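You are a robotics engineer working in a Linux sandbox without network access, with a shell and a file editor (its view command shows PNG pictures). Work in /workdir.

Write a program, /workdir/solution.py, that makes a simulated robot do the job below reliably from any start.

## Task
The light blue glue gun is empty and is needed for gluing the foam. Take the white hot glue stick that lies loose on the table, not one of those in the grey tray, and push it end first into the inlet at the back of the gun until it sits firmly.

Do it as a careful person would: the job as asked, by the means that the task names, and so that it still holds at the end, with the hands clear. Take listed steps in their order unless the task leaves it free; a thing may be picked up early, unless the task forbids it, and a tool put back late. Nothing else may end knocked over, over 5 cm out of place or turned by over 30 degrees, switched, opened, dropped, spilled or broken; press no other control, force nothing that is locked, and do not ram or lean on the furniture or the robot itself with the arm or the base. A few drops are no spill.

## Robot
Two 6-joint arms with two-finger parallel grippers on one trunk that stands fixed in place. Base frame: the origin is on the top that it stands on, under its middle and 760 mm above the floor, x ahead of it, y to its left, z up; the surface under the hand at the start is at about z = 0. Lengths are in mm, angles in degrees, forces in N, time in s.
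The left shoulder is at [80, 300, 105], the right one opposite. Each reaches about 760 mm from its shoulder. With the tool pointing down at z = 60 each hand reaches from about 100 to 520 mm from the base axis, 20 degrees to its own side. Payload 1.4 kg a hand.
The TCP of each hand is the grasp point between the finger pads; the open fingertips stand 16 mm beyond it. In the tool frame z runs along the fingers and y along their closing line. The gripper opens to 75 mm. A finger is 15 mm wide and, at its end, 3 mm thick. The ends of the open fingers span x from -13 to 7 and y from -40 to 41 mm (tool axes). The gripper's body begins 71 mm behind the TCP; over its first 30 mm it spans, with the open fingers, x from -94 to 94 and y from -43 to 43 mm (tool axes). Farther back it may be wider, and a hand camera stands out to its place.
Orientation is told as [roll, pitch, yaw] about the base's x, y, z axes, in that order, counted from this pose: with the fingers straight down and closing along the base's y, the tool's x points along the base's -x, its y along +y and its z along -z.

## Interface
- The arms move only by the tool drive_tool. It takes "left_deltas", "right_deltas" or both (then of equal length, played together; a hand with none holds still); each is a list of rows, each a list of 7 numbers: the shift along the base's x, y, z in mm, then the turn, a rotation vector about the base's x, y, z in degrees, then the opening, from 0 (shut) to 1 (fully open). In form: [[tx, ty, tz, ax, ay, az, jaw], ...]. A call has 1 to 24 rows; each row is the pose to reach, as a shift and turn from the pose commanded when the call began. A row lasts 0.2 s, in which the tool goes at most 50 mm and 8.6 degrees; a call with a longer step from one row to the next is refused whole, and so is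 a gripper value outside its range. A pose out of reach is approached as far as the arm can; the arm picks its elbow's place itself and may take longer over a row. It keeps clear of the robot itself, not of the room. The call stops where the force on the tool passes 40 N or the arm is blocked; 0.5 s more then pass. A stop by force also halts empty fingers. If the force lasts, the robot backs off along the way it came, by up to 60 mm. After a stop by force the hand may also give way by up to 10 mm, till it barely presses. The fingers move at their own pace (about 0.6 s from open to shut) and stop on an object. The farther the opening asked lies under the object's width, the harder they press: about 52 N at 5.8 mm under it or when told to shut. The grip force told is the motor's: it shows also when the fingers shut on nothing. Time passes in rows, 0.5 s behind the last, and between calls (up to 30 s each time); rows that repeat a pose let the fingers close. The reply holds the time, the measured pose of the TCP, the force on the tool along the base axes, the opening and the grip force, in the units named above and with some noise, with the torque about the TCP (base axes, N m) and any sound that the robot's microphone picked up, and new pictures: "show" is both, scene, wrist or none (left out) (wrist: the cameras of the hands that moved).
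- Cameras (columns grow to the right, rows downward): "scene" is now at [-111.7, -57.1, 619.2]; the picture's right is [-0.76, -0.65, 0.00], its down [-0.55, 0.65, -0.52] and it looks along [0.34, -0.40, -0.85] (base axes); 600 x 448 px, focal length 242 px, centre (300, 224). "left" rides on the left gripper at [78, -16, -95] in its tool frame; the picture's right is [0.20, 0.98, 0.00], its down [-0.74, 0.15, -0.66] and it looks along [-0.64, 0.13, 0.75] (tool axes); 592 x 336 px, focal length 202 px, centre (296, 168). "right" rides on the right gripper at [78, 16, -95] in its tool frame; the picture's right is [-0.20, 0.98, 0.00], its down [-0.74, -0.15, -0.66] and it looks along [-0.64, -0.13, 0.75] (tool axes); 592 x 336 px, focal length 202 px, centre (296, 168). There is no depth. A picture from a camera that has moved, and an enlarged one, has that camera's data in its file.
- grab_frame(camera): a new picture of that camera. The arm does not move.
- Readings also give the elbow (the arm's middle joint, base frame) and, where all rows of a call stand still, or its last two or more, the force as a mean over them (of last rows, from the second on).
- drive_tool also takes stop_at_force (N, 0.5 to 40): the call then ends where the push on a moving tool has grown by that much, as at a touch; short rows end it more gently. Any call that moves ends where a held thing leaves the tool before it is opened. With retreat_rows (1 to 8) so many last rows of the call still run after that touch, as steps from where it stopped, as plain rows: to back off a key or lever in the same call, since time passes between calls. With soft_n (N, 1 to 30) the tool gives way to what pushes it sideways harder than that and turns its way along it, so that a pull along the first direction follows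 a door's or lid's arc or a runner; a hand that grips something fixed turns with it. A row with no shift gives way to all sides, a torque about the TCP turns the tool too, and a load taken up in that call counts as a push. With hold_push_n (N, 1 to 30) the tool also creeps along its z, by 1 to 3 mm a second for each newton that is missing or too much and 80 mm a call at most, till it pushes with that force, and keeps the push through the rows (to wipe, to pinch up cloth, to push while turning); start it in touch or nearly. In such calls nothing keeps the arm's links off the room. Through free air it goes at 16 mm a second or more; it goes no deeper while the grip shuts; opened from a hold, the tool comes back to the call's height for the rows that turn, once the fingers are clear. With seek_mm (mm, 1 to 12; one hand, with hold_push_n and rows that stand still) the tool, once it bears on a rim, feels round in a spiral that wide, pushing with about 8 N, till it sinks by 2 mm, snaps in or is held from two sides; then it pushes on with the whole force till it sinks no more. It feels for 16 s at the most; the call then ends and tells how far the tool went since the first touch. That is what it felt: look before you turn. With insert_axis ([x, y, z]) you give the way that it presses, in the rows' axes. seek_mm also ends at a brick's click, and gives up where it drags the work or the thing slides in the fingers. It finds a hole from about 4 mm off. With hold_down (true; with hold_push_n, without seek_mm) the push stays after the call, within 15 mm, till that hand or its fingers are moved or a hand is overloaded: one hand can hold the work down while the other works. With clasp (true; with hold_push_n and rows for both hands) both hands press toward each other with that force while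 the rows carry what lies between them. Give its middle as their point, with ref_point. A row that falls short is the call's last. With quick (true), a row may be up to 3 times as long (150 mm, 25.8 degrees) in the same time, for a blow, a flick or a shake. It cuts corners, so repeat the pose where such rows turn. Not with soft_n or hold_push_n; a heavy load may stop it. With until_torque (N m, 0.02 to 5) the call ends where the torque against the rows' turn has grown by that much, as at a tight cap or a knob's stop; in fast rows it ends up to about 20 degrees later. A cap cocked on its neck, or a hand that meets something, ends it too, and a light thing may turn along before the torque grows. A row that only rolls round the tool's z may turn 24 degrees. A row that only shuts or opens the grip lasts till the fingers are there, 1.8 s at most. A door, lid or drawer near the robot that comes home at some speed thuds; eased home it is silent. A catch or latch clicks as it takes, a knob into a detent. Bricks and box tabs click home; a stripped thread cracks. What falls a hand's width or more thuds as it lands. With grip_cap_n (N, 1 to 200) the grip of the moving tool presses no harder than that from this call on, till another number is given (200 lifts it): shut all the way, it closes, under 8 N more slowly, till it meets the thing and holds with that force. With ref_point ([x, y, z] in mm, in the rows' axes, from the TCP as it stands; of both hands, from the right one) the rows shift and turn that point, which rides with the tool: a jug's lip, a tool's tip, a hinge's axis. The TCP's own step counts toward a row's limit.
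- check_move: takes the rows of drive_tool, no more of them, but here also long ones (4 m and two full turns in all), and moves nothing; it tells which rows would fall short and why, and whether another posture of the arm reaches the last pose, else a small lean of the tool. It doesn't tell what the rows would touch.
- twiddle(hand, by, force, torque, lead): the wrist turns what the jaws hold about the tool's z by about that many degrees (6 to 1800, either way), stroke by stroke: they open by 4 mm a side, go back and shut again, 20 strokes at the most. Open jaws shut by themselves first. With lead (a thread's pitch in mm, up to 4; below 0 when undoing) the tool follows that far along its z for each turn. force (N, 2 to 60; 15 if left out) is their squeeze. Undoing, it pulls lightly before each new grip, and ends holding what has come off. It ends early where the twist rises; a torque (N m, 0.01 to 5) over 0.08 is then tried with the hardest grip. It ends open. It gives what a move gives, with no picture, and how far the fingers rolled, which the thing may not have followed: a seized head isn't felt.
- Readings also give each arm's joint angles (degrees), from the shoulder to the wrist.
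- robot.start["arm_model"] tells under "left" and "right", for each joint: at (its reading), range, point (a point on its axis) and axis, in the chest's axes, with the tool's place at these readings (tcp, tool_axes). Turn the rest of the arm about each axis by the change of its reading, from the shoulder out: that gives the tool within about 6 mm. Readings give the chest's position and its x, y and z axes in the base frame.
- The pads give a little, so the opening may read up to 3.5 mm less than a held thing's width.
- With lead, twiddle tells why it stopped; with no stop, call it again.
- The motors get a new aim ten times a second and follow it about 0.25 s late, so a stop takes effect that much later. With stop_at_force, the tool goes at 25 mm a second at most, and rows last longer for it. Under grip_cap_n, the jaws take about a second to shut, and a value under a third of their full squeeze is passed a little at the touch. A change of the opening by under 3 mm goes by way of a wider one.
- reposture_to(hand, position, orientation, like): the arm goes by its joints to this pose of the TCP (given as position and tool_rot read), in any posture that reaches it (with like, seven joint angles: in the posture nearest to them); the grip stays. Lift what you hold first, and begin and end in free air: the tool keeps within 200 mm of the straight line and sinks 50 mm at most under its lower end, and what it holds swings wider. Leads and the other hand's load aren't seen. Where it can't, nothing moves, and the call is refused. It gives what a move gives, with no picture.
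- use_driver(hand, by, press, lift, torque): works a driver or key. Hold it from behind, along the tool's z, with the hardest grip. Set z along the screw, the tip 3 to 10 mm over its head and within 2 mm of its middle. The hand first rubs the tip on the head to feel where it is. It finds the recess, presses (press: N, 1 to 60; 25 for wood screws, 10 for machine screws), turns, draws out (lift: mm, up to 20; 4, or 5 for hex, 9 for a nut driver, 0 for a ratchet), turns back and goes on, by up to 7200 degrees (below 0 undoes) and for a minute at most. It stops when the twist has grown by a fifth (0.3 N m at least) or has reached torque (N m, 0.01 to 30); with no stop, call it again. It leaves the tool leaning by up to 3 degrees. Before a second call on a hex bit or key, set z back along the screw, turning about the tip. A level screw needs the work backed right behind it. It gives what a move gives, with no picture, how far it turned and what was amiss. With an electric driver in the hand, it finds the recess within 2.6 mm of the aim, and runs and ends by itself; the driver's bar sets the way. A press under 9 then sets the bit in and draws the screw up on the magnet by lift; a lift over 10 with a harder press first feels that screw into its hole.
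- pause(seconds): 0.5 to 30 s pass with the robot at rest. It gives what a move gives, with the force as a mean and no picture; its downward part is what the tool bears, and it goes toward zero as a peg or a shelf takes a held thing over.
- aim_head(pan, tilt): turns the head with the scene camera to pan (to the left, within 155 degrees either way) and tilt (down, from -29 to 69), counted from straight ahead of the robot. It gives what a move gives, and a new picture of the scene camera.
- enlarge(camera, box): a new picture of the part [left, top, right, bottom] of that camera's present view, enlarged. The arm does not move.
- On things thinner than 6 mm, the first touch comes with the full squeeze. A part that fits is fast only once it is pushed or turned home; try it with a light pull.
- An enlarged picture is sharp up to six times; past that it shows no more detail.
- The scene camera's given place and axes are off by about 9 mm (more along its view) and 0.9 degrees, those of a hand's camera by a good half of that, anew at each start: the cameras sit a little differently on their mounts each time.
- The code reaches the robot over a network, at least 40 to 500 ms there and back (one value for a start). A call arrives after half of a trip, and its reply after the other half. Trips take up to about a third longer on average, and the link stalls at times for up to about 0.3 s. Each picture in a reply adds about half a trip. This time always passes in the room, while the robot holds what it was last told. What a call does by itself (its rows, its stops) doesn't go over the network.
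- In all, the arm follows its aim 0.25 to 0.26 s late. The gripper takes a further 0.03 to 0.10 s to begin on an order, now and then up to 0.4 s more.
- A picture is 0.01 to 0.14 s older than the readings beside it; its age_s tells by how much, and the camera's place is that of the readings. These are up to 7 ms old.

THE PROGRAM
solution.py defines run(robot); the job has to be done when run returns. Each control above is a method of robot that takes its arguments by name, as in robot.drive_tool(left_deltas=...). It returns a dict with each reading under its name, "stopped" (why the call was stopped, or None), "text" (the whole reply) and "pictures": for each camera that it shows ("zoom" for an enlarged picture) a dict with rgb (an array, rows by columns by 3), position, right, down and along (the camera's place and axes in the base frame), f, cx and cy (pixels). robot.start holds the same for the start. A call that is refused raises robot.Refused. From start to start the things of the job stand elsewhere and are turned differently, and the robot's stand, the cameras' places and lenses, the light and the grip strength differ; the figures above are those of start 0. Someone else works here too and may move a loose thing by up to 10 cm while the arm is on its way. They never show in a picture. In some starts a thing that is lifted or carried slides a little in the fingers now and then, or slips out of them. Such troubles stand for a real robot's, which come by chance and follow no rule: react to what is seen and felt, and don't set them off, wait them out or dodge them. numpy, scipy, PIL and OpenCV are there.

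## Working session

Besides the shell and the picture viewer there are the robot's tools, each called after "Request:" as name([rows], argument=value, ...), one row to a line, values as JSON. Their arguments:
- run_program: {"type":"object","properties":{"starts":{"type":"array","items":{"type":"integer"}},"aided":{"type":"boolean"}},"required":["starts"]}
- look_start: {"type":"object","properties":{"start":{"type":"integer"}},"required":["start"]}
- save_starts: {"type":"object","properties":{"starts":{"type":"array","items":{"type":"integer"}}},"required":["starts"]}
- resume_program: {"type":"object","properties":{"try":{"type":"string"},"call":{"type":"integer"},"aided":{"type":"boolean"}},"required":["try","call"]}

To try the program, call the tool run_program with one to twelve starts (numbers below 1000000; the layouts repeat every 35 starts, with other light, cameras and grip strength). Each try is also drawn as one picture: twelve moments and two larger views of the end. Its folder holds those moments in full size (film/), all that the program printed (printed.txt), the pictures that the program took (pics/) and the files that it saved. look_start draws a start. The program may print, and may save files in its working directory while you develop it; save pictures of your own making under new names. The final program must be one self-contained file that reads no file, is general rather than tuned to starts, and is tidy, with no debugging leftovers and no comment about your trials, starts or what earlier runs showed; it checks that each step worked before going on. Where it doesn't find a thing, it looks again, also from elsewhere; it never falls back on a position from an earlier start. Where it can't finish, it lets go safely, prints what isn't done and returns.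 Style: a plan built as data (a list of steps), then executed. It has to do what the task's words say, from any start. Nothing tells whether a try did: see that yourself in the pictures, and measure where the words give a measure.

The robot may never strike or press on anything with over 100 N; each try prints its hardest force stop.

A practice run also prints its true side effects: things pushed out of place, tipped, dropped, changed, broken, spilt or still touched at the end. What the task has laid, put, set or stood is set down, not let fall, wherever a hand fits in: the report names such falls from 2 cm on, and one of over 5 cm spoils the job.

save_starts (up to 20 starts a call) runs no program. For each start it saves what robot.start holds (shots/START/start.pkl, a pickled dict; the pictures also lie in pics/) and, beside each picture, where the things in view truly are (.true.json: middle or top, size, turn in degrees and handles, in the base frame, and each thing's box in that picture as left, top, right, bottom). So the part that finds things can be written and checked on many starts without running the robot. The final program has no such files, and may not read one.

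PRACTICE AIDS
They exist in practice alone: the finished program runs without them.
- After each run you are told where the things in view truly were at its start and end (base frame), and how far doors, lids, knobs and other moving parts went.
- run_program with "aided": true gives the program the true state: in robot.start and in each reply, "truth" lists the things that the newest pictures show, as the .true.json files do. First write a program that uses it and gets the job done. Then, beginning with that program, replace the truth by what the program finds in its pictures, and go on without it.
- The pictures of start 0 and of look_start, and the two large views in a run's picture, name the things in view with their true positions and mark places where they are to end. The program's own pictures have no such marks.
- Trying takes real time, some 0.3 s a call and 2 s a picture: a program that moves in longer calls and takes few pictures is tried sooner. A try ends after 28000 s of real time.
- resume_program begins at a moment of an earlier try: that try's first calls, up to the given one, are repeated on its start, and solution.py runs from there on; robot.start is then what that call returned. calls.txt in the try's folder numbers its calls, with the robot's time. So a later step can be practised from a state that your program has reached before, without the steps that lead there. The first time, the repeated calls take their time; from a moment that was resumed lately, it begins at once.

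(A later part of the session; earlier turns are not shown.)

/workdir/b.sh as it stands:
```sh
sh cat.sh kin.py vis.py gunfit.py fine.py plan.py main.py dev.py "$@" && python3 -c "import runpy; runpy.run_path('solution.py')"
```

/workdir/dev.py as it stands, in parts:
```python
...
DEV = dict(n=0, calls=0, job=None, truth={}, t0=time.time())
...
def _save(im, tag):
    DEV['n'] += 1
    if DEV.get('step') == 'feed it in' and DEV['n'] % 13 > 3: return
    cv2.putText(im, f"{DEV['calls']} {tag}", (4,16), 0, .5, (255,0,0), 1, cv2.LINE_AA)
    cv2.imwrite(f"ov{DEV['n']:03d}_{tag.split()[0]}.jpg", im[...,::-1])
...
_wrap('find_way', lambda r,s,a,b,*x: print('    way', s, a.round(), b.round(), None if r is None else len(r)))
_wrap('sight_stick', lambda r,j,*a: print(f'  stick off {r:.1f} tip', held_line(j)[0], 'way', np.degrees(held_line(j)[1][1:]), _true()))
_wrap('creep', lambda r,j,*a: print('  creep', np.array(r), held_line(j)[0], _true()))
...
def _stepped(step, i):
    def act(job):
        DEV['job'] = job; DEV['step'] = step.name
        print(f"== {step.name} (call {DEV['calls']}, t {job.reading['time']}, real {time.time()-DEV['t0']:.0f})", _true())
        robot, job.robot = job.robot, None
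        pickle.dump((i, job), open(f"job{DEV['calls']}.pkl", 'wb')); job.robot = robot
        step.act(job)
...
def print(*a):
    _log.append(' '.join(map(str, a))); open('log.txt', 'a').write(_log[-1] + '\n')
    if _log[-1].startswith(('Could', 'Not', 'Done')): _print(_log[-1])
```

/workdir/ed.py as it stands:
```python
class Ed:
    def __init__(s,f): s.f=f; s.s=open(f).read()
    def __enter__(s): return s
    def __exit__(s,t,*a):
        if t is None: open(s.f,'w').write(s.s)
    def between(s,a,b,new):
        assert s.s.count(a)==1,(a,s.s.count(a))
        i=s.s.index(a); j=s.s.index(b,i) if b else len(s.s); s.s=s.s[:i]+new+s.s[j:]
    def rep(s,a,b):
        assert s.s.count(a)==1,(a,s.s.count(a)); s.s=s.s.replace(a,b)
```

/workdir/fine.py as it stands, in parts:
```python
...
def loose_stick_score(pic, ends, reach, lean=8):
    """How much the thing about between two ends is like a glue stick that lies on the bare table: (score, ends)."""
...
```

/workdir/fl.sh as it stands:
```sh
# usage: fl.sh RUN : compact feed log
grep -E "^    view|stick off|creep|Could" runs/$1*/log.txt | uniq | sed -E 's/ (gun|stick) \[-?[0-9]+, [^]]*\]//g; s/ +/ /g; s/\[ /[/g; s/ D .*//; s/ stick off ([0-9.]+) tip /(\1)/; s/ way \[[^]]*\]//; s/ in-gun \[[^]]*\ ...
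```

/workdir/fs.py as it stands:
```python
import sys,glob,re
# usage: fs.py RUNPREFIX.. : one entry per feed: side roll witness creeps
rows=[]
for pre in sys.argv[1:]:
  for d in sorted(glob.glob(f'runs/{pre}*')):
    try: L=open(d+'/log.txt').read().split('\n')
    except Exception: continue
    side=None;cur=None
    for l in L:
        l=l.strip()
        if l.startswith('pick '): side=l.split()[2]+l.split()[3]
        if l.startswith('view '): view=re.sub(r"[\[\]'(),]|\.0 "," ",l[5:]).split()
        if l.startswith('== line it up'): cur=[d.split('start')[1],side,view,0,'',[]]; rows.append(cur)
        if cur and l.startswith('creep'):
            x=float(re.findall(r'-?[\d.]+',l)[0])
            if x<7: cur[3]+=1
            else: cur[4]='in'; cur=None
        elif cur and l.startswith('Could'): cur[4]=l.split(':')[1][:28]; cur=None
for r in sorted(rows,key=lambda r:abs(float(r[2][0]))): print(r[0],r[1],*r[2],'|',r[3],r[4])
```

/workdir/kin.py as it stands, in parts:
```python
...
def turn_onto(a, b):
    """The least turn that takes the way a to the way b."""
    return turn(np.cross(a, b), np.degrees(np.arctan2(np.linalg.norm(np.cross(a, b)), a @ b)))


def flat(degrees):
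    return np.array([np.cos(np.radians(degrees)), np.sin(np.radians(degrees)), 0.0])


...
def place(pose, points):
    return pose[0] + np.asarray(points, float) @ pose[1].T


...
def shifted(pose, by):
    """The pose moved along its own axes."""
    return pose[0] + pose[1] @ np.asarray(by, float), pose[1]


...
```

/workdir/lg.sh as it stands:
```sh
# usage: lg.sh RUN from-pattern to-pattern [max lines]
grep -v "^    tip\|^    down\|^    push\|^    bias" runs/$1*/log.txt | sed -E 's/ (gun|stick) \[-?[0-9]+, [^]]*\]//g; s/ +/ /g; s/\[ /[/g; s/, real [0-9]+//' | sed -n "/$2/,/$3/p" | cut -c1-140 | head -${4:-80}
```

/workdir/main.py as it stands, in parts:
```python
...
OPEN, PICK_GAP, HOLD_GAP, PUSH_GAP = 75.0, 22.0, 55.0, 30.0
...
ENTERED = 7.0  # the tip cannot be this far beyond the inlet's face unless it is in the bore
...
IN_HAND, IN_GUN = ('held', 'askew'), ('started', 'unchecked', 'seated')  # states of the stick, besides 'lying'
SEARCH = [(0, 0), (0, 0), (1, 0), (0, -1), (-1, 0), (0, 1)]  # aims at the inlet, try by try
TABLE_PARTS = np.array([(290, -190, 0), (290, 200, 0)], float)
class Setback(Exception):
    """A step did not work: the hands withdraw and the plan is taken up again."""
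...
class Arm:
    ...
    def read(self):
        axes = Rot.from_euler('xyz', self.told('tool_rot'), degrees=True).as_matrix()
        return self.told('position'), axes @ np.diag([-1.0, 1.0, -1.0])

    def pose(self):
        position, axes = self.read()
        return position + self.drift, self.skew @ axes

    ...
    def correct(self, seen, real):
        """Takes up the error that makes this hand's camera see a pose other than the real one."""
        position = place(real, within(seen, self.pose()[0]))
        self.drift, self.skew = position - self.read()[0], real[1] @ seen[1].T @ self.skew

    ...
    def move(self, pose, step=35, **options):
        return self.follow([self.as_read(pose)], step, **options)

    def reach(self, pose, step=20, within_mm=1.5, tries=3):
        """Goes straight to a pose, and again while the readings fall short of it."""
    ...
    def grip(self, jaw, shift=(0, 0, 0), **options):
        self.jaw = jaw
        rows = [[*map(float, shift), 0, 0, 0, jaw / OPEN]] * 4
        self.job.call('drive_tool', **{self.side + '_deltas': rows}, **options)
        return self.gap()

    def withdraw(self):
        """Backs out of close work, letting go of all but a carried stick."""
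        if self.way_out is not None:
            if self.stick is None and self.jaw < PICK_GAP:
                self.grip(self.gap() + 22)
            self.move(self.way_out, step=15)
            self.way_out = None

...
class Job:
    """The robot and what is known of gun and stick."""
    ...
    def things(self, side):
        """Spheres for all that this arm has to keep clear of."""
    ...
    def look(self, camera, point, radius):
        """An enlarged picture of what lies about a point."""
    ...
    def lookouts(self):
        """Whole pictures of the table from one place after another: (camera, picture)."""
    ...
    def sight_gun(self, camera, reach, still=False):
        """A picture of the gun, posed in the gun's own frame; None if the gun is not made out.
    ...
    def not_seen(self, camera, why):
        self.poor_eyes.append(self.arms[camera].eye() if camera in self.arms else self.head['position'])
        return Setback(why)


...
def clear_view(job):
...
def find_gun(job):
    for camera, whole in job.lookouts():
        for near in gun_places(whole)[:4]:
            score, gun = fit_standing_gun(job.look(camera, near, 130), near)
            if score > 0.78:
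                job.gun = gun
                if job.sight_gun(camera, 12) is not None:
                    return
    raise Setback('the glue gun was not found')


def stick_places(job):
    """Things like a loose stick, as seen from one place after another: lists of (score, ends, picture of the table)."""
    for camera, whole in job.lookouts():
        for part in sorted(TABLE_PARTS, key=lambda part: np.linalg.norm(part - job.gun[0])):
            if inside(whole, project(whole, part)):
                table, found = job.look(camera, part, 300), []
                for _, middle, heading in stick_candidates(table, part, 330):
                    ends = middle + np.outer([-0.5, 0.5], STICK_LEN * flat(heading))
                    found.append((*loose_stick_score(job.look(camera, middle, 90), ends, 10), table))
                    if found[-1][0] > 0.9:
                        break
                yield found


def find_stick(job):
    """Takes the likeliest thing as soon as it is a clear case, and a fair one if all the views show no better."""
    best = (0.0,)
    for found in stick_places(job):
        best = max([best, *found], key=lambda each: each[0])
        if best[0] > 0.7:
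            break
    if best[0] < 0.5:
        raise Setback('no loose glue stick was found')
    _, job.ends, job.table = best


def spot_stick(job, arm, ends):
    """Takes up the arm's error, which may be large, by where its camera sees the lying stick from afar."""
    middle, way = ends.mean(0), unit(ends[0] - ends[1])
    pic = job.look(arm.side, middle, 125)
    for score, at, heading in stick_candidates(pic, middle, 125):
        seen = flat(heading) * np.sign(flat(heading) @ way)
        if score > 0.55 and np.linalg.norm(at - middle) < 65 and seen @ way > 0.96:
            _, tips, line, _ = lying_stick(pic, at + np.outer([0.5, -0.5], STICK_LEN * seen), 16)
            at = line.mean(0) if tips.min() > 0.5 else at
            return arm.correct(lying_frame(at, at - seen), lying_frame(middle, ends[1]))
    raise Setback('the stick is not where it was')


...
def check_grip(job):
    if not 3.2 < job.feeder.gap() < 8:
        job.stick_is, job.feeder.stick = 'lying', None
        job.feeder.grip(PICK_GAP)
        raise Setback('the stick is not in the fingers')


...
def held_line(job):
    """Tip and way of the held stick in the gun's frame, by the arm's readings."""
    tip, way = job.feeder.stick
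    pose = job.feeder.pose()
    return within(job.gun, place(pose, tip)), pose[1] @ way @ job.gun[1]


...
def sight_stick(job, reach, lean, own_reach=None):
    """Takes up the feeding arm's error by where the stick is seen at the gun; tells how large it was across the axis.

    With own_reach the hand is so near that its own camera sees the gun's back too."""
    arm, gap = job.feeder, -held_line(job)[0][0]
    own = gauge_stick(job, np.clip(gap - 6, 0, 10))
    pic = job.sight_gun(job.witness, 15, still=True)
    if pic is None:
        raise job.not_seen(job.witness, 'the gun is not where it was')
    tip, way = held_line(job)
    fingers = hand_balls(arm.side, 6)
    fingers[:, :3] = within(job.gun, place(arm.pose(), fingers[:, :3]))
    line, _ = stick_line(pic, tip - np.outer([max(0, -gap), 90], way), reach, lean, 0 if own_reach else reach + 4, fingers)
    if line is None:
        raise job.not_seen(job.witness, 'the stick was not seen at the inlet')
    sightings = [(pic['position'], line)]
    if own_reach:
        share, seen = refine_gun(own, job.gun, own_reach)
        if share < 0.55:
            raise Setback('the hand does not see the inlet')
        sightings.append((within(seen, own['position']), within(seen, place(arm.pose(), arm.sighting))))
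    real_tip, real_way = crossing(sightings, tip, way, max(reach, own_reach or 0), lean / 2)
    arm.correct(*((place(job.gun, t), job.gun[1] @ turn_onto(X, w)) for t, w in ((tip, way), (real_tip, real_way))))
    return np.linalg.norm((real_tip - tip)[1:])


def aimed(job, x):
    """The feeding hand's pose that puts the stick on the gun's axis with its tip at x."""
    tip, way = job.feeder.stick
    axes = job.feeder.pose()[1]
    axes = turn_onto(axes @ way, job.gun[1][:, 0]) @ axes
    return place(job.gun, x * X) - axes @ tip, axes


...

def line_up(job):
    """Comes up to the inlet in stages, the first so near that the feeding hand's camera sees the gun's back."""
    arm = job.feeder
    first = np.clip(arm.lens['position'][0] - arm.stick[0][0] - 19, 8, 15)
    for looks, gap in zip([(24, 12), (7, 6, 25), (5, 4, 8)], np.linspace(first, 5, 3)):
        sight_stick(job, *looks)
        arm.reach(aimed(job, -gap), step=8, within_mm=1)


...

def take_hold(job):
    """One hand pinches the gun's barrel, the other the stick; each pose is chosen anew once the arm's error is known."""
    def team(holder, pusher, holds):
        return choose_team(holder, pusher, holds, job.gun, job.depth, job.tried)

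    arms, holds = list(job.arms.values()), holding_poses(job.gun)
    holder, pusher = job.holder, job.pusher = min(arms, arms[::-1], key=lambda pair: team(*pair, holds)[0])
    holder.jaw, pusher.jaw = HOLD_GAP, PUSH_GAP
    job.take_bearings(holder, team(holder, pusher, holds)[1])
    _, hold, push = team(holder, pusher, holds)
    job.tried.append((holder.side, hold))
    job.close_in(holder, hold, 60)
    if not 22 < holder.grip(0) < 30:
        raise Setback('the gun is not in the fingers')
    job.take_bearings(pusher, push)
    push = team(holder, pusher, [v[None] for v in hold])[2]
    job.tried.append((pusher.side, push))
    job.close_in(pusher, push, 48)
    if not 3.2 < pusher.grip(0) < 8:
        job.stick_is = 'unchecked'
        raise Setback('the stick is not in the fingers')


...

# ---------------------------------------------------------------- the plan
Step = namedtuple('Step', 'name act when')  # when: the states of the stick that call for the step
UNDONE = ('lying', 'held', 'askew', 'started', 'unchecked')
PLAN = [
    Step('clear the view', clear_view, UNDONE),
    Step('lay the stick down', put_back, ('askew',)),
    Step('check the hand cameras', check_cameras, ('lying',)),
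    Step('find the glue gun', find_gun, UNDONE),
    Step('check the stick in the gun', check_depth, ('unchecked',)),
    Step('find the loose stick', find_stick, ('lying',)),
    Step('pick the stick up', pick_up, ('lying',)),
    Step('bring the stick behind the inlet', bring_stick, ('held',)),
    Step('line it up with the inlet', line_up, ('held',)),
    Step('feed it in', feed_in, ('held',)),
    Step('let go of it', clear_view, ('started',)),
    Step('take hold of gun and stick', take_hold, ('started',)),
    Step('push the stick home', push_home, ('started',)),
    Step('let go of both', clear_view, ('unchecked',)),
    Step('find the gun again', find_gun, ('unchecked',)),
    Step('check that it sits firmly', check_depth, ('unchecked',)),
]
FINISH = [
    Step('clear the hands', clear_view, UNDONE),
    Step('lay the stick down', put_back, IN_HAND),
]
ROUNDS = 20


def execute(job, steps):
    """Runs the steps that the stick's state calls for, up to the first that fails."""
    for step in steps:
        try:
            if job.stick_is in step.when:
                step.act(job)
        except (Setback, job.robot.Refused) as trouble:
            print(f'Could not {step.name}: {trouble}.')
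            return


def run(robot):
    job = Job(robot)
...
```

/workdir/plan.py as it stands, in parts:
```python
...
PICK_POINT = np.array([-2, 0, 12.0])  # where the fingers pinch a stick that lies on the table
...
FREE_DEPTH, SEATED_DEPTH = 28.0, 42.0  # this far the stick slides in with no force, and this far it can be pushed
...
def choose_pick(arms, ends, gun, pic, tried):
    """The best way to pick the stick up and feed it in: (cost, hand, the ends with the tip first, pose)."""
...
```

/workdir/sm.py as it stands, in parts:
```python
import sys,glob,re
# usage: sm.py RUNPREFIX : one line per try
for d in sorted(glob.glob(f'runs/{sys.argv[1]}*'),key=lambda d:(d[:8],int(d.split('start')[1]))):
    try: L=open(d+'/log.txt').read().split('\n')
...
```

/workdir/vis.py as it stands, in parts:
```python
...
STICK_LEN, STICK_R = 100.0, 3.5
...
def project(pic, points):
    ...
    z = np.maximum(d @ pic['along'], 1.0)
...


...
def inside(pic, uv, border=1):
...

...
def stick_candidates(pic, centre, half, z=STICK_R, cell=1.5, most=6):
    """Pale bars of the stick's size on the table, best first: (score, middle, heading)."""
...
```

```bash
cd /workdir && python3 sm.py 039 | grep -v "^      " | cut -c1-60,200-400; grep -n "gun \[" runs/039_start158/log.txt | sed -E 's/^([0-9]+):.*(gun \[[^]]*\]).*/\1 \2/' | uniq -f1 | head -20; echo; for s in 153 169; do grep -n "stick \[" runs/039_start$s/log.txt | sed -E 's/^([0-9]+):.*(stick \[[^]]*\]).*/\1 \2/' | uniq -f1 | tail -4; grep -n "loose" runs/039_start$s/log.txt | head -30 | cut -c1-90; done
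```

```text
039_start153 L13 pick ['0.2 l 0 45 0', '0.2 l 0 45 0', '13.36 l 22 53 -24', '15.5 l 22 45 -24', '13.6 l 22 53 -24', '17.8 l 22 41 -24', '16.5 l 22 53 -24', '19.2 l 22 53 -24', '17.2 l 22 53 -24', '18.7 l 22 41 -24', '18.9 l 22 49 -24', '20.4 l 22 41 -24', '18.6
039_start155 L15 pick ['0.2 r 0 44 8', '0.3 r 0 44 8', '0.8 
039_start157 L17 pick ['1.3 l 0 45 16', '1.3 l 0 45 16', '1.
039_start158 L18 pick ['0.3 l -8 48 0', '0.4 l -8 48 0'] cre
039_start160 L20 pick ['0.1 r 0 42 0', '0.1 r 0 42 0', '0.4 he
039_start163 L23 pick ['0.2 r 8 50 0', '0.2 r 8 50 0', '0.7 
039_start166 L26 pick ['0.5 r 8 44 0', '0.7 r 8 44 0'] creep
039_start169 L29 pick ['0.3 l 0 47 0', '0.2 l 0 47 0', '23.76 l 8 55 -24', '65.8 r -16 44 -24', '67 r -16 44 -24', '67.1 r -16 44 -24', '66.1 r -16 44 -24', '66.8 r -16 44 -24', '66.9 r -16 44 -24', '6.8 l 16 55 -16', '18.2 l 8 55 -24', '46.9 r -16 44 -8', '67.
4 gun [290, -196, 53, 64, 0]
51 gun [-35.1  -6.7  -8.7]
67 gun [-7.5  6.4 -4.7]
75 gun [-12.    0.6   0.7]
77 gun [-5.2  1.5  2. ]
92 gun [-4.6  1.5  1.1]
100 gun [-3.3  1.9  0.9]
108 gun [-2.7  1.9  0.1]
116 gun [-0.4  1.5 -0.8]
123 gun [ 1.3  1.  -0.8]
130 gun [ 1.8  1.  -1.6]
137 gun [ 2.   1.4 -0.3]
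144 gun [ 2.3  0.5 -0. ]
186 gun [2.5 1.  1.3]
193 gun [2.1 1.9 1.1]
200 gun [2.7 1.9 0.3]
207 gun [2.1 0.9 1.1]
214 gun [1.7 1.8 0.8]
235 gun [2.1 0.9 1.1]
242 gun [1.7 1.8 0.8]

66 stick [217, -222, 127]
71 stick [154, -499, -756]
3814 stick [429, -84, 8]
4023 stick [477, -87, 8]
11:== find the loose stick (call 8, t 9.2, real 15) gun [282, -211, 53, 10, 0] stick [253,
15:    loose 1.00 [254.  -80.    3.5 254.9  20.3   3.5]
79:== find the loose stick (call 53, t 92.9, real 104) gun [282, -211, 53, 10, 0] stick [1
83:    loose 0.00 [ 538.7 -216.9    3.5  636.2 -217.5    3.5]
87:    loose 0.04 [ 577.  -159.8    3.5  577.8  -50.7    3.5]
91:    loose 0.44 [ 531.3 -212.8    3.5  532.4 -104.3    3.5]
95:    loose 0.00 [ 208.9 -175.7    3.5  203.2  -67.6    3.5]
99:    loose 0.00 [652.4   3.1   3.5 572.   13.7   3.5]
103:    loose 0.18 [ 532.5 -153.3    3.5  533.8  -30.8    3.5]
107:    loose 0.00 [ 206.7 -142.7    3.5  201.3  -17.2    3.5]
111:    loose 0.18 [ 532.5 -151.5    3.5  533.9  -30.8    3.5]
115:    loose 0.15 [243.5 389.6   3.5 252.7 456.4   3.5]
119:    loose 0.01 [ 576.9 -159.7    3.5  577.6  -50.4    3.5]
123:    loose 0.00 [284.3 194.9   3.5 353.7 285.9   3.5]
127:    loose 0.07 [ 606.8 -133.7    3.5  605.9  -31.5    3.5]
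131:    loose 0.00 [ 575.7 -160.8    3.5  576.6  -50.9    3.5]
135:    loose 0.00 [ 205.7 -176.8    3.5  200.9  -69.5    3.5]
139:    loose 0.02 [ 504.3 -156.     3.5  514.   -36.5    3.5]
143:    loose 0.14 [ 530.4 -217.     3.5  531.2 -100.4    3.5]
147:    loose 0.00 [ 202.7 -114.3    3.5  198.6  -17.8    3.5]
151:    loose 0.00 [ 538.  -217.7    3.5  642.6 -218.5    3.5]
155:    loose 0.00 [ 202.4 -107.2    3.5  198.6  -17.8    3.5]
159:    loose 0.00 [ 545.6 -156.4    3.5  548.1  -46.6    3.5]
163:    loose 0.09 [ 505.9 -131.1    3.5  513.6  -36.8    3.5]
167:    loose 0.08 [ 605.8 -138.6    3.5  605.   -31.7    3.5]
171:    loose 0.04 [205.3 127.4   3.5 223.8 260.5   3.5]
175:    loose 0.00 [283.3 195.8   3.5 325.7 251.3   3.5]
179:    loose 0.14 [ 577.5 -157.7    3.5  578.1  -49.1    3.5]
183:    loose 0.00 [ 539.7 -215.     3.5  643.2 -215.6    3.5]
187:    loose 0.00 [ 211.1 -173.4    3.5  205.3  -64.1    3.5]
51 stick [231, -254, 146]
65 stick [245, -240, 127]
72 stick [245, -239, 127]
75 stick [-378, -257, -756]
10:== find the loose stick (call 7, t 8.6, real 13) gun [278, -185, 53, 58, 0]
14:    loose 1.00 [ 128.4 -130.9    3.5  128.2  -31.5    3.5]
85:== find the loose stick (call 51, t 84.9, real 96) gun [278, -185, 53, 58, 0] stick [-3
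89:    loose 0.00 [ 623.6 -210.8    3.5  500.2 -210.2    3.5]
93:    loose 0.00 [500.7 -23.2   3.5 612.9 -27.7   3.5]
97:    loose 0.00 [ 538.3 -153.4    3.5  537.8  -43.2    3.5]
101:    loose 0.00 [ 598.7 -152.9    3.5  594.9  -43.2    3.5]
105:    loose 0.00 [ 527.1 -443.     3.5  661.8 -444.     3.5]
109:    loose 0.00 [ 490.9 -209.     3.5  490.7  -99.7    3.5]
113:    loose 0.00 [498.5 -25.6   3.5 617.2 -25.6   3.5]
117:    loose 0.00 [ 507.8 -149.1    3.5  508.9  -39.9    3.5]
121:    loose 0.00 [ 167.  -156.8    3.5  160.4  -34.1    3.5]
125:    loose 0.00 [ 568.6 -149.5    3.5  566.2  -40.     3.5]
129:    loose 0.41 [190.4 337.9   3.5 203.5 438.1   3.5]
133:    loose 0.17 [ 454.7 -151.5    3.5  463.   -30.1    3.5]
137:    loose 0.00 [ 496.7 -215.1    3.5  613.7 -215.4    3.5]
141:    loose 0.00 [484.4 -30.8   3.5 608.1 -30.8   3.5]
145:    loose 0.00 [ 593.8 -157.7    3.5  589.1  -48.3    3.5]
149:    loose 0.00 [ 533.6 -158.1    3.5  532.3  -48.2    3.5]
153:    loose 0.00 [ 515.3 -436.4    3.5  610.7 -436.1    3.5]
157:    loose 0.14 [ 488.3 -145.2    3.5  487.6  -30.1    3.5]
161:    loose 0.00 [494.3 -30.8   3.5 608.8 -30.8   3.5]
165:    loose 0.00 [ 160.6 -114.     3.5  155.3  -17.6    3.5]
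169:    loose 0.04 [ 462.9 -123.9    3.5  468.6  -34.8    3.5]
173:    loose 0.00 [ 563.8 -154.4    3.5  560.8  -45.3    3.5]
177:    loose 0.00 [ 503.3 -154.     3.5  503.8  -45.2    3.5]
181:    loose 0.58 [ 613.1 -126.     3.5  612.   -32.4    3.5]
185:    loose 0.00 [ 494.  -201.9    3.5  609.5 -202.5    3.5]
189:    loose 0.00 [485.3 -17.6   3.5 612.4 -17.8   3.5]
193:    loose 0.50 [ 509.3 -425.3    3.5  599.8 -426.2    3.5]
```

View /workdir/runs/039_start153/film.png

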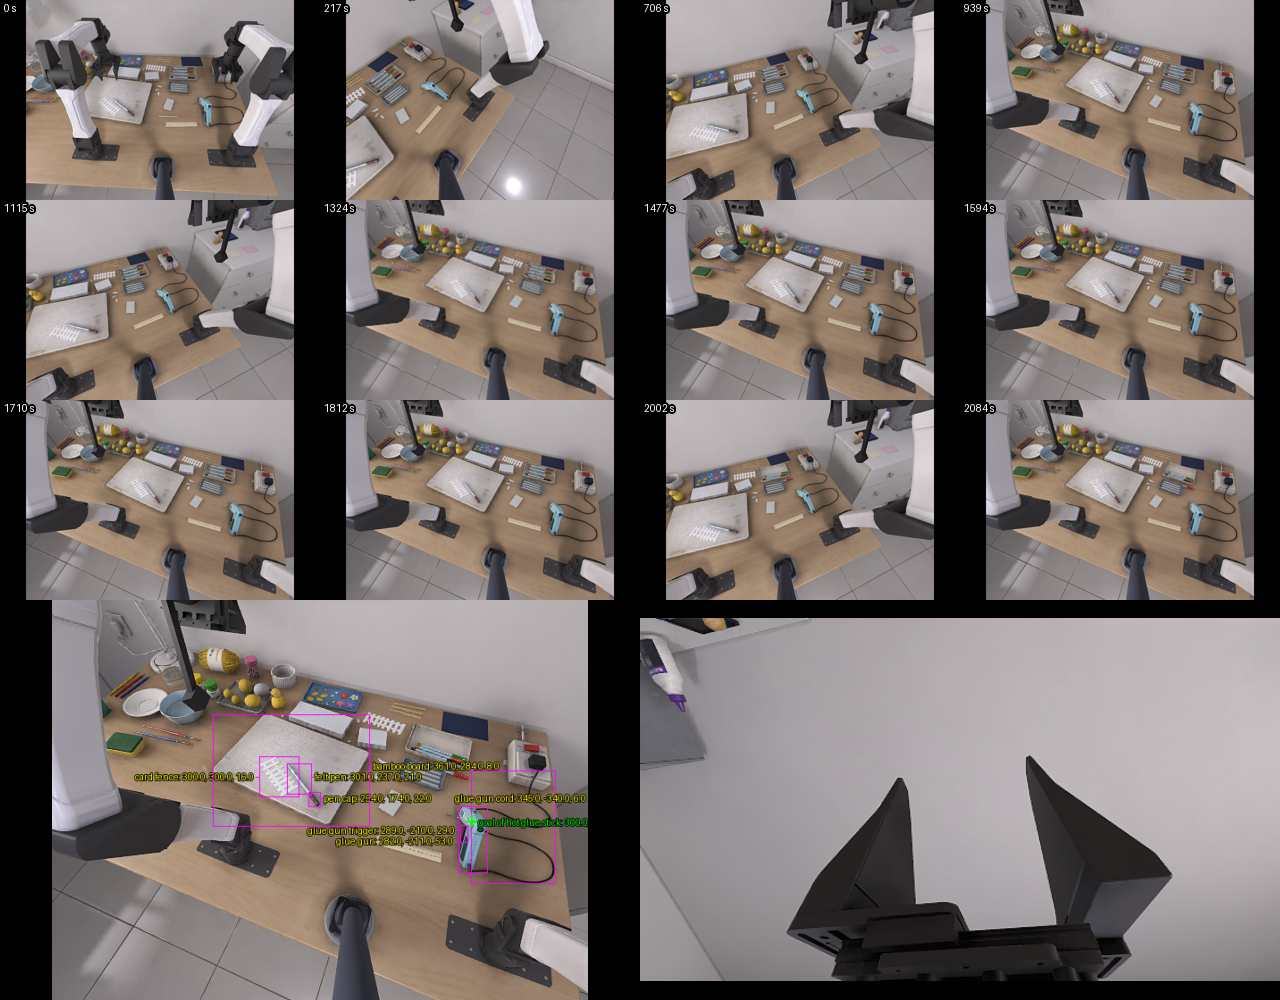

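```bash
cd /workdir && grep -n "gun \[[0-9]*, " runs/039_start158/log.txt | sed -E 's/^([0-9]+): *(.{0,30}).* (gun \[[0-9]+, [^]]*\]).*/\1 \3 \2/' | awk '{k=$3 $4 $5 $6} k!=p{print} {p=k}' | cut -c1-100 | head -30; sh fl.sh 039_start158 300; for s in 153 169; do echo $s; grep "loose" runs/039_start$s/log.txt | grep -v == | awk '$2>0.45' | sed -E 's/ +/ /g; s/ 3.5//g' | sort -k2 -r | awk '{printf "%s;", $0}' | cut -c1-1500; echo; done
```

```text
4 gun [290, -196, 53, 64, 0] == check the hand cameras (cal
144 gun [289, -195, 53, 64, 0] stick off 0.2 tip [-2.8 -0.7  
207 gun [289, -194, 54, 63, 1] stick off 0.5 tip [-2.8 -0.1  
221 gun [289, -193, 54, 63, 1] stick off 0.1 tip [-2.7 -0.1  
235 gun [288, -192, 54, 63, 1] stick off 0.4 tip [-2.9 -0.1 -
242 gun [289, -192, 54, 63, 1] stick off 0.4 tip [-3.1 -0.6 -
249 gun [288, -189, 53, 62, 0] stick off 0.2 tip [-3.  -0.1 -
256 gun [289, -189, 53, 62, 0] stick off 0.5 tip [-3.  -0.2 -
263 gun [289, -187, 53, 62, 0] stick off 0.1 tip [-3.1 -0.3 -
270 gun [289, -184, 53, 62, 0] stick off 0.2 tip [-3.  -0.2 -
277 gun [289, -182, 53, 61, 0] stick off 0.0 tip [-3.4 -1.1 -
284 gun [290, -179, 53, 61, 0] stick off 0.4 tip [-3.4  0.  -
291 gun [291, -177, 53, 61, 0] stick off 0.1 tip [-3.2  0.  -
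298 gun [292, -175, 53, 61, 0] stick off 0.3 tip [-2.9  0.1 -
306 gun [293, -174, 53, 61, 0] stick off 2.2 tip [-5.7 -1.6  
334 gun [293, -173, 53, 61, 0] stick off 1.1 tip [-2.8  0.4 -
369 gun [293, -172, 53, 61, 0] stick off 0.4 tip [-2.8 -0.1 -
376 gun [294, -171, 53, 61, 0] stick off 0.4 tip [-3.1  0.1 -
397 gun [295, -169, 53, 61, 0] stick off 0.2 tip [-3.4 -0.4 -
404 gun [295, -168, 53, 61, 0] stick off 0.1 tip [-3.1 -0.3 -
411 gun [296, -167, 53, 62, 0] stick off 0.2 tip [-3.3 -0.4 -
418 gun [296, -166, 53, 61, 0] stick off 0.4 tip [-3.3 -0.3 -
425 gun [297, -164, 53, 61, 0] stick off 0.4 tip [-3.3  0.2 -
432 gun [298, -162, 53, 62, 0] stick off 0.4 tip [-3.5 -0.2 -
439 gun [298, -161, 53, 62, 0] stick off 0.3 tip [-3.3  0.1 -
446 gun [300, -158, 53, 62, 0] stick off 0.6 tip [-3.6  0.3 -
453 gun [301, -157, 53, 62, 0] stick off 0.2 tip [-4.1  0.  -
460 gun [302, -154, 53, 62, 0] stick off 3.6 tip [-6.8 -2.3 -
467 gun [302, -152, 53, 62, 0] stick off 0.7 tip [-6.5 -2.1 -
474 gun [301, -149, 53, 61, 0] stick off 0.8 tip [-6.2 -1.1 -
 view -50.0 [('hand', -18, 0.67)]  view -60.0 [('hand', -18, 0.67)] (13.0)[-41.1 -12.8 -4.4]  (TROUBLE) slide 6.3 mm 4.1 deg line it up with the inlet (6.7)[-4.4 5 -4.5] (1.1)[-10.8 -0.4 -0.8]  (TROUBLE) slide -1.4 mm 6.0 deg line it up with the inlet (4.9)[-8.1 0.2 2.8] (0.4)[-8.9 0.2 1.3] (0.5)[-8
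(2.2)[-5.7 -1.6 1.5] (0.7)[-4.9 -0.9 1 ] (0.2)[-3.2 -0.4 -0.7] (1.1)[-2.7 0.3 -0.5] (1.1)[-2.8 0.4 -0.4] (0.3)[-2.8 0.2 -0.2] (0.5)[-2.9 0.2 -0.3] (0.1)[-3 -0.1 -0.3] (0.1)[-2.9 -0.1 -0.3] (0.4)[-2.8 -0.1 -0.2] (0.4)[-3.1 0.1 -0.3] (0.2)[-2.9 -0.2 -0.2] (0.0)[-3.1 -0.3 -0.4] (0.2)[-3.4 -0.4 -0.5] (0
(1.0)[-2.3 2 -1 ] (0.8)[-2.2 2.4 -0.8] (0.3)[-2.7 1.7 0.4] (3.2)[-5.1 -1.7 0.1] (0.7)[-3 0.1 0.6] (1.3)[-4 -1.2 0.2] (0.9)[-2.8 0.1 0.2] (0.2)[-3.1 0.1 -0.1] (0.4)[-3.4 -0.1 -0.2]  feed it in: the gun is not where it was. 
 view -30.0 [('hand', -51, 0.64)]  line it up with the inlet: the stick was not seen at the inlet. 
 view -60.0 [('hand', -16, 0.55)]  view 0.0 [('hand', 79, 0.6)] (12.6)[-39.6 -0.9 -12.1] (10.5)[-16.1 9.9 1.1] (0.6)[-5.9 0.6 -0.7] (0.8)[-6.3 0.2 -0.8] (2.3)[-6.2 -1.8 1.5] (1.8)[-2.7 0.6 -1.6] (0.4)[-5.8 -0.6 2.2] (0.3)[-2 0.4 -0.6] (0.1)[-3.3 -1.1 1.5] (0.1)[0.7 0.2 -0.9] (0.3)[0.7 0.2 -1.1] (0.1
(0.1)[-3.9 0.4 0.9] (0.3)[-1.8 -0.1 -0.1] (0.7)[0.1 0.4 -1 ] (0.4)[1.6 0.5 -0.7] (2.1)[-1.7 0.7 0.2] (1.2)[-1.7 0.7 0.4] (1.1)[1.2 0.8 -0.5] (2.0)[-0.7 0.1 0.3] (0.3)[1.2 0.1 -0.5] (0.5)[4 0 -0.8] (0.1)[7 -0.7 0 ] (0.5)[8.4 0.7 -0.8]  creep [8.4 0 ] [8.4 0.7 -0.8] 
 creep [27.3 1.4] [27.3 -0.1 -0.7] 
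153
Could not find the loose stick: no loose glue stick was found.; loose 1.00 [254. -80. 254.9 20.3]; loose 0.83 [ 570.6 -147.6 571.4 -43.9]; loose 0.83 [ 568.9 -145.7 572.1 -42.1]; loose 0.79 [ 569.6 -147.1 570.7 -43.5]; loose 0.75 [ 569.2 -145.3 569.8 -41.7]; loose 0.74 [ 571.2 -146.5 572.1 -42.5]; loose 0.74 [ 569.6 -146.2 570.3 -42.4]; loose 0.74 [ 569.3 -146.7 570.2 -43.2]; loose 0.73 [ 570.2 -146.9 571.3 -42.7]; loose 0.73 [ 570.2 -146.1 571.1 -42.3]; loose 0.73 [ 569.8 -146.1 570.7 -42.4]; loose 0.73 [ 569.7 -146.1 570.5 -42.4]; loose 0.72 [ 569.8 -145.8 570.8 -42.3]; loose 0.70 [ 570.3 -147.1 571.4 -43.1]; loose 0.69 [ 569.8 -145.8 570.3 -42.2]; loose 0.68 [ 569.3 -146.7 570.1 -43.2]; loose 0.67 [ 570.4 -146.5 571.6 -42.5]; loose 0.67 [ 569.1 -147. 570.2 -43.4]; loose 0.66 [ 533.5 -133.3 534.4 -29.1]; loose 0.59 [244.8 387.4 257.3 479.1]; loose 0.58 [244.8 387.7 257.2 478.9]; loose 0.58 [ 532.9 -133.9 534.1 -30.8]; loose 0.58 [ 532.8 -124.6 533.9 -30.8]; loose 0.57 [244.9 387.6 257.3 478.9]; loose 0.57 [244.7 387.1 257.2 478.6]; loose 0.57 [244.7 386.8 257.3 479.4]; loose 0.56 [ 532.7 -131.4 533.9 -31.]; loose 0.55 [245. 388.8 257.4 479.5]; loose 0.55 [245. 388.3 257.5 479.4]; loose 0.55 [ 533. -213.6 533.4 -106.6]; loose 0.54 [244.9 387.9 257.3 479.3]; loose 0.54 [244.9 387.4 257.3 478.8]; loose 0.54 [244.8 388.2 257.2 479.2]; loose 0.54 [ 532.6 -213.3 533.1 -108.8]; loose 0.53 [245. 388.3 257.3 478.8]; loose 0.53 [244.9 388.3 257.3 478.8]; loose 0.53 [244.9 388.2 257.3

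169
Could not find the loose stick: no loose glue stick was found.; loose 1.00 [ 128.4 -130.9 128.2 -31.5]; loose 0.76 [535.2 -99.3 540.6 -2.1]; loose 0.75 [ 534.2 -100.3 539.4 -3.7]; loose 0.61 [ 613.1 -138.2 612. -32.4]; loose 0.60 [ 613.1 -138.7 612. -31.9]; loose 0.60 [ 555.2 -426.2 651.9 -424.3]; loose 0.59 [ 556.8 -426.3 651.8 -424.4]; loose 0.59 [ 556.7 -426.3 651.8 -424.5]; loose 0.59 [ 556.4 -426.2 652.1 -424.3]; loose 0.59 [ 499.4 -425.3 599.6 -426.2]; loose 0.58 [ 613.1 -126. 612. -32.4]; loose 0.58 [ 556.8 -426.3 651.9 -424.5]; loose 0.58 [ 555.8 -426.2 651.8 -424.3]; loose 0.58 [ 555.4 -426.3 652.1 -424.4]; loose 0.58 [ 554.9 -426.3 652. -424.3]; loose 0.58 [ 552.3 -426.5 651.8 -424.4]; loose 0.57 [ 599.6 -426.2 499.6 -425.1]; loose 0.57 [ 556.9 -426.2 651.9 -424.4]; loose 0.57 [ 556.7 -426.2 651.8 -424.4]; loose 0.57 [ 556.5 -426.3 651.9 -424.4]; loose 0.57 [ 556.1 -426.3 651.8 -424.3]; loose 0.55 [474.9 -93. 485.8 8.2]; loose 0.55 [ 492.7 -127.2 492.6 -24.4]; loose 0.54 [ 599.6 -426.4 499.4 -425.2]; loose 0.53 [475.3 -87.2 485.3 8.9]; loose 0.51 [ 508.5 -425.3 599.3 -426.2]; loose 0.50 [474.8 -97.2 485.9 8.9]; loose 0.50 [ 509.3 -425.3 599.8 -426.2]; loose 0.49 [ 508.8 -425.3 599.3 -426.2]; loose 0.47 [ 488.2 -112.8 489. -16.4]; loose 0.47 [ 488. -123.5 488.9 -16.2];
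```

```bash
cd /workdir && cat > /tmp/st.py <<'E'
import glob,re
out=[]
for d in sorted(glob.glob('/workdir/runs/03[2-9]*')):
    if d.endswith(('153','169')): continue
    try: L=[l.strip() for l in open(d+'/log.txt')]
    except: continue
    sc=[];on=False
    for l in L:
        if l.startswith('== find the loose'): sc=[];on=True
        if l.startswith('loose'): sc.append(float(l.split()[1]))
        if l.startswith('pick ') and on:
            on=False; out.append((max(sc),len(sc),float(l.split()[1]),d[14:17]+':'+d.split('start')[1]))
print(len(out)); print('lowest scores',sorted(out)[:14]); print('highest costs',sorted(out,key=lambda o:-o[2])[:10])
E
python3 /tmp/st.py; cat chk.py; timeout 550 python3 chk.py 2>&1 | tail -36 | cut -c1-60
```

```text
# offline check of the planners over all layouts
import sys,pickle,time
from main import *
np.set_printoptions(precision=1,suppress=True,linewidth=200)
L=pickle.load(open('my/layouts.pkl','rb'))
class R:
    def __init__(s,n): s.start=pickle.load(open(f'shots/{n}/start.pkl','rb'))
def lay(n):
    l=L[n]; d=pickle.load(open(f'data/{35+n}.pkl','rb'))
    gun=standing(l['ring'],l['yaw']); ends=l['stick']+np.outer([-50,50],flat(l['sdir'])); ends[:,2]=3.5
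    return gun,ends,d
if __name__=='__main__':
  for n in (map(int,sys.argv[1:]) if sys.argv[1:] else sorted(L,key=lambda n:L[n]['yaw'])):
    gun,ends,d=lay(n); pic=d['wide']; job=Job(R(n)); job.gun=gun; job.head=d['scene']
    r=choose_pick(job.arms.values(),ends,gun,pic,[]); side=r[1].side; slant=np.degrees(np.arcsin(unit(r[2][0]-r[2][1])@r[3][1][:,2])); out=np.linalg.norm(r[2][0]-place(r[3],PICK_POINT)); r=(r[0],side,round(slant),round(out),round(np.degrees(np.arcsin(r[3][1][2,1]))))
    arm=job.feeder=job.arms[side]; arm.stick=PICK_POINT+out*slanted(slant),slanted(slant)
    roll,view=choose_feeding(job); f=rate_feeding(arm,gun,*arm.stick,[])[0][list(FEED_ROLLS).index(roll)]
    e=job.head['position'] if view is None else place(view,CAMERA_AT[OTHER[side]]); own=place(along_bore(gun,*arm.stick,roll,-8),CAMERA_AT[side])
    A=list(job.arms.values()); t,h,p=min(((choose_team(h,p,holding_poses(gun),gun,26,[]),h,p) for h,p in (A,A[::-1])),key=lambda t:t[0][0])
    print('%2d %4d'%(n,L[n]['yaw']),'| pick %.1f'%r[0],r[1][0],*map(int,r[2:]),'| feed %.1f own %d'%(f,angle_about_bore(gun,own)),'hand' if view else 'HEAD','%d al %.2f'%(angle_about_bore(gun,e),unit(gun[0]-e)@gun[1][:,0]),'| team %.1f'%t[0],h.side[0],'%.0f %.0f'%(inverse(h.side,*t[1])[1],inverse(p.side,*t[2])[1]),flush=True)
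20 -179 | pick 0.0 r 0 48 0 | feed 0.2 own 51 HEAD -11 al -0
23 -177 | pick 0.6 r 8 52 0 | feed 0.1 own 42 HEAD -15 al -0
34 -168 | pick 2.0 r -8 44 -8 | feed 0.3 own 40 HEAD -19 al 
27 -134 | pick 0.0 r 0 48 0 | feed 0.0 own 21 hand -65 al 0.
 2 -126 | pick 0.8 r 0 56 0 | feed 0.0 own 11 HEAD -36 al 0.
10 -116 | pick 0.2 r 0 48 0 | feed 0.0 own 1 hand -74 al 0.4
 8 -113 | pick 0.6 r 0 48 0 | feed 0.0 own 1 hand -75 al 0.4
14 -107 | pick 0.2 r 0 48 0 | feed 0.0 own -18 hand -69 al 0
28  -97 | pick 0.2 r 8 48 0 | feed 0.0 own -7 hand -70 al 0.
15  -94 | pick 0.4 r 0 48 -8 | feed 0.0 own -18 hand -79 al 
30  -93 | pick 0.4 r 0 48 0 | feed 0.0 own -18 hand -80 al 0
32  -90 | pick 0.6 r 0 48 0 | feed 0.1 own -18 hand 66 al 0.
 5  -89 | pick 0.6 r 0 48 -8 | feed 0.1 own -28 hand -82 al 
13   10 | pick 1.9 l 0 48 0 | feed 0.1 own 58 hand -19 al 0.
19   10 | pick 1.6 l 0 48 8 | feed 0.1 own 58 hand -19 al 0.
17   53 | pick 0.6 l 0 48 8 | feed 0.4 own 88 hand -5 al 0.4
12   55 | pick 0.2 l 0 48 0 | feed 0.0 own 38 hand -50 al 0.
29   58 | pick 0.4 l 0 48 0 | feed 0.2 own 68 hand -17 al 0.
 1   62 | pick 0.5 l -8 48 0 | feed 0.2 own 69 hand -17 al 0
16   63 | pick 1.7 l -16 44 0 | feed 0.7 own 81 hand -6 al 0
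18   64 | pick 0.4 l -8 48 0 | feed 0.2 own 69 hand -17 al 0
 0   68 | pick 0.5 l -8 48 0 | feed 0.2 own 69 hand -17 al 0
24   71 | pick 0.6 l 0 48 0 | feed 0.4 own 88 hand -5 al 0.3
 4   73 | pick 0.5 l -8 48 0 | feed 0.3 own 79 hand -6 al 0.
 7   73 | pick 1.0 l -8 48 -8 | feed 0.5 own 9 HEAD 36 al 0.
 3   82 | pick 0.6 l -8 48 0 | feed 0.3 own 19 hand 74 al 0.
33   83 | pick 1.7 r 8 48 16 | feed 0.3 own 42 hand -32 al -
 6   84 | pick 0.3 l -8 48 0 | feed 0.0 own 9 hand 69 al 0.4
21   90 | pick 0.8 l 0 48 -8 | feed 0.1 own -1 hand 76 al 0.
31   93 | pick 0.5 l -8 48 -8 | feed 0.0 own -10 HEAD 35 al 
11  175 | pick 4.5 r 0 48 -8 | feed 0.1 own 31 HEAD -15 al -
 9  178 | pick 0.4 r 8 48 0 | feed 0.0 own 2 hand -70 al 0.3
22  178 | pick 1.7 r 8 52 0 | feed 0.2 own 52 HEAD -12 al -0
25  178 | pick 1.7 r -8 48 -8 | feed 0.2 own 50 HEAD -11 al 
26  182 | pick 0.8 r 16 44 0 | feed 0.2 own 32 HEAD -16 al 0Traceback (most recent call last):
  File "/tmp/st.py", line 12, in <module>
    on=False; out.append((max(sc),len(sc),float(l.split()[1]),d[14:17]+':'+d.split('start')[1]))
                                          ~~~~~^^^^^^^^^^^^^^
ValueError: could not convert string to float: '[1.6,'
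```

```bash
cd /workdir && sed -i "s/float(l.split()\[1\]),d/float(re.findall(r'[\\\\d.]+',l)[0]),d/" /tmp/st.py && python3 /tmp/st.py
```

```text
93
lowest scores [(0.7, 6, 1.9, '036:103'), (0.87, 42, 0.4, '039:160'), (0.97, 1, 0.2, '038:148'), (0.98, 1, 0.0, '036:97'), (0.98, 1, 0.0, '037:137'), (0.98, 1, 0.0, '038:148'), (0.98, 1, 0.1, '037:107'), (0.99, 1, 0.0, '032:78'), (0.99, 1, 0.0, '032:80'), (0.99, 1, 0.1, '036:100'), (0.99, 1, 0.1, '036:98'), (0.99, 1, 0.2, '038:141'), (0.99, 1, 0.2, '038:150'), (0.99, 1, 0.2, '039:155')]
highest costs [(1.0, 1, 11.7, '032:77'), (1.0, 1, 11.5, '032:77'), (1.0, 1, 10.6, '032:77'), (1.0, 1, 9.7, '032:77'), (1.0, 1, 8.8, '032:77'), (1.0, 1, 7.8, '032:77'), (1.0, 1, 6.8, '032:77'), (1.0, 1, 5.8, '032:77'), (1.0, 1, 4.8, '032:77'), (1.0, 1, 4.6, '032:81')]
```

```bash
cd /workdir && cat > /tmp/e2.py <<'E'
import sys; sys.path.insert(0,'/workdir')
from ed import Ed
with Ed('main.py') as e:
    e.between("def stick_places(job):","def spot_stick(", '''def stick_places(job):
    """Things like a loose stick, as seen from one place after another: (score, ends, picture of the table)."""
    for camera, whole in job.lookouts():
        for part in sorted(TABLE_PARTS, key=lambda part: np.linalg.norm(part - job.gun[0])):
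            if inside(whole, project(whole, part)):
                table = job.look(camera, part, 300)
                for _, middle, heading in stick_candidates(table, part, 330):
                    ends = middle + np.outer([-0.5, 0.5], STICK_LEN * flat(heading))
                    yield *loose_stick_score(job.look(camera, middle, 90), ends, 10), table


def find_stick(job):
    """Takes a clear case at once; else the likeliest of all views, if it is a fair case and lies free of other things."""
    best, job.ends = 0.6, None
    for score, ends, table in stick_places(job):
        if score > 0.9 or score > best and choose_pick(job.arms.values(), ends, job.gun, table, [])[0] < 5:
            best, job.ends, job.table = score, ends, table
        if score > 0.9:
            break
    if job.ends is None:
        job.stick_is = 'unchecked'  # it may have slid from the fingers into the gun
        raise Setback('no loose glue stick was found')
    clear_view(job)


''')
    e.rep("""                if job.sight_gun(camera, 12) is not None:
                    return
""","""                if job.sight_gun(camera, 12) is not None:
                    return clear_view(job)
""")
    e.between("def line_up(job):","def take_hold(", '''def come_up(job):
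    """Comes up to the inlet in stages, the first so near that the feeding hand's camera sees the gun's back."""
    arm = job.feeder
    first = np.clip(arm.lens['position'][0] - arm.stick[0][0] - 19, 8, 15)
    for gap, looks in zip(np.linspace(first, 5, 3), [(7, 6, 25), (5, 4, 8), (5, 4, 8)]):
        arm.reach(aimed(job, -gap), step=8, within_mm=1)
        sight_stick(job, *looks)


def creep(job, aim, goal, step):
    """Feeds the stick on, at an aim across the axis, till its tip is at goal or it is held up: (x, lag).

    The joints have play, and the gun slides if the stick meets the rim: so the steps at the rim are taken by sight."""
    arm, inlet, lag, waited = job.feeder, job.gun[0], 0.0, 0
    tip = held_line(job)[0]
    for _ in range(30):
        waited = waited + 1 if -3 < tip[0] < 4 and np.hypot(*(tip[1:] - aim)) > 0.5 and waited < 3 else 0
        wanted = tip[0] + (0.2 if waited else min(step, goal + 1 - tip[0]))
        position, axes = arm.pose()
        if not arm.move((position + job.gun[1] @ ([wanted, *aim] - tip), axes), step=3):
            raise Setback('the feeding hand was stopped')
        if tip[0] < ENTERED:
            sight_stick(job, 4, 3, 6)
        else:
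            check_grip(job)
            job.sight_gun(job.witness, 0, still=True)
        tip = held_line(job)[0]
        lag = max(0.0, lag + wanted - tip[0]) * (wanted > -1)
        if tip[0] > goal or max(lag, np.linalg.norm(job.gun[0] - inlet)) > 3 + step:
            break
    return tip[0], lag


def enter_inlet(job):
    """Tries about the inlet's middle, the wider the more views of it have failed."""
    sight_stick(job, 24, 12)
    for aim in SEARCH[:2 * job.feeds]:
        come_up(job)
        if creep(job, aim, ENTERED, 1.5)[0] > ENTERED:
            return
    raise job.not_seen(job.witness, 'the stick did not enter the inlet')


def feed_in(job):
    """Feeds the stick in as far as it goes with no force, and lets go of it."""
    arm = job.feeder
    room = np.linalg.norm(arm.stick[0] - PICK_POINT) - 17  # till the fingers meet the gun
    job.depth, lag = creep(job, held_line(job)[0][1:], min(FREE_DEPTH - 2, room), 4)
    if job.depth < 14:
        raise Setback('the stick jammed in the inlet')
    job.stick_is, arm.stick = 'started', None
    arm.way_out = shifted(arm.pose(), -45 * Z)
    arm.grip(PICK_GAP, -lag * job.gun[1][:, 0])
    arm.withdraw()


''')
    e.rep("""    arm.correct(*((place(job.gun, t), job.gun[1] @ turn_onto(X, w)) for t, w in ((tip, way), (real_tip, real_way))))
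    return np.linalg.norm((real_tip - tip)[1:])
""","""    arm.correct(*((place(job.gun, t), job.gun[1] @ turn_onto(X, w)) for t, w in ((tip, way), (real_tip, real_way))))
""")
    e.rep("is seen at the gun; tells how large it was across the axis.","is seen at the gun.")
    s=e.s if hasattr(e,'s') else None
t=open('/workdir/main.py').read()
t=t[:t.index('# ---------------------------------------------------------------- the plan')]+'''# ---------------------------------------------------------------- the plan
# when: the states of the stick that call for the step; tries: how often it may fail before the job is given up
Step = namedtuple('Step', 'name act when tries')
UNDONE = ('lying', 'held', 'askew', 'started', 'unchecked')
PLAN = [
    Step('clear the view', clear_view, UNDONE, 4),
    Step('lay the stick down', put_back, ('askew',), 6),
    Step('check the hand cameras', check_cameras, ('lying',), 3),
    Step('find the glue gun', find_gun, UNDONE, 3),
    Step('check the stick in the gun', check_depth, ('unchecked',), 8),
    Step('find the loose stick', find_stick, ('lying',), 3),
    Step('pick the stick up', pick_up, ('lying',), 12),
    Step('bring the stick behind the inlet', bring_stick, ('held',), 12),
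    Step('put its tip into the inlet', enter_inlet, ('held',), 12),
    Step('feed it in', feed_in, ('held',), 6),
    Step('clear the view again', clear_view, ('started',), 4),
    Step('take hold of gun and stick', take_hold, ('started',), 10),
    Step('push the stick home', push_home, ('started',), 4),
    Step('let go of both', clear_view, ('unchecked',), 4),
    Step('find the gun again', find_gun, ('unchecked',), 3),
    Step('check that it sits firmly', check_depth, ('unchecked',), 5),
]
FINISH = [
    Step('clear the hands', clear_view, UNDONE, 1),
    Step('lay the stick down', put_back, IN_HAND, 1),
]
REPORTS = {
    'seated': 'Done: the stick sits firmly in the gun.',
    'started': 'Not done: the stick is in the inlet, but not pushed home.',
    'unchecked': 'Not done: the stick was not seen to sit in the gun.',
}


def execute(job, steps):
    """Runs the steps that the stick's state calls for, up to the first that fails, and gives that one."""
    for step in steps:
        try:
            if job.stick_is in step.when:
                step.act(job)
        except (Setback, job.robot.Refused) as trouble:
            print(f'Could not {step.name}: {trouble}.')
            return step
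    return None


def run(robot):
    job, failed = Job(robot), []
    while job.stick_is != 'seated' and all(failed.count(step) < step.tries for step in failed):
        failed.append(execute(job, PLAN))
    for step in FINISH:
        execute(job, [step])
    print(REPORTS.get(job.stick_is, 'Not done: the stick is not in the gun.'))
'''
open('/workdir/main.py','w').write(t)
with Ed('dev.py') as e:
    e.rep("""print(f'  stick off {r:.1f} tip', held_line(j)[0]""","""print(f'  stick off 0 tip', held_line(j)[0]""")
    e.rep("DEV.get('step') == 'feed it in' and DEV['n'] % 13 > 3","DEV.get('step') in ('feed it in', 'put its tip into the inlet') and DEV['calls'] - DEV['c0'] > 16 and DEV['n'] % 13 > 3")
    e.rep("DEV['job'] = job; DEV['step'] = step.name","DEV['job'] = job; DEV['step'] = step.name; DEV['c0'] = DEV['calls']")
E
python3 /tmp/e2.py; sed -i "s/== line it up/== put its tip/" fs.py; sh b.sh; python3 --version; grep -n "def spot_stick\|def take_hold" main.py
```

```text
Python 3.13.15
349:def spot_stick(job, arm, ends):
569:def take_hold(job):
```

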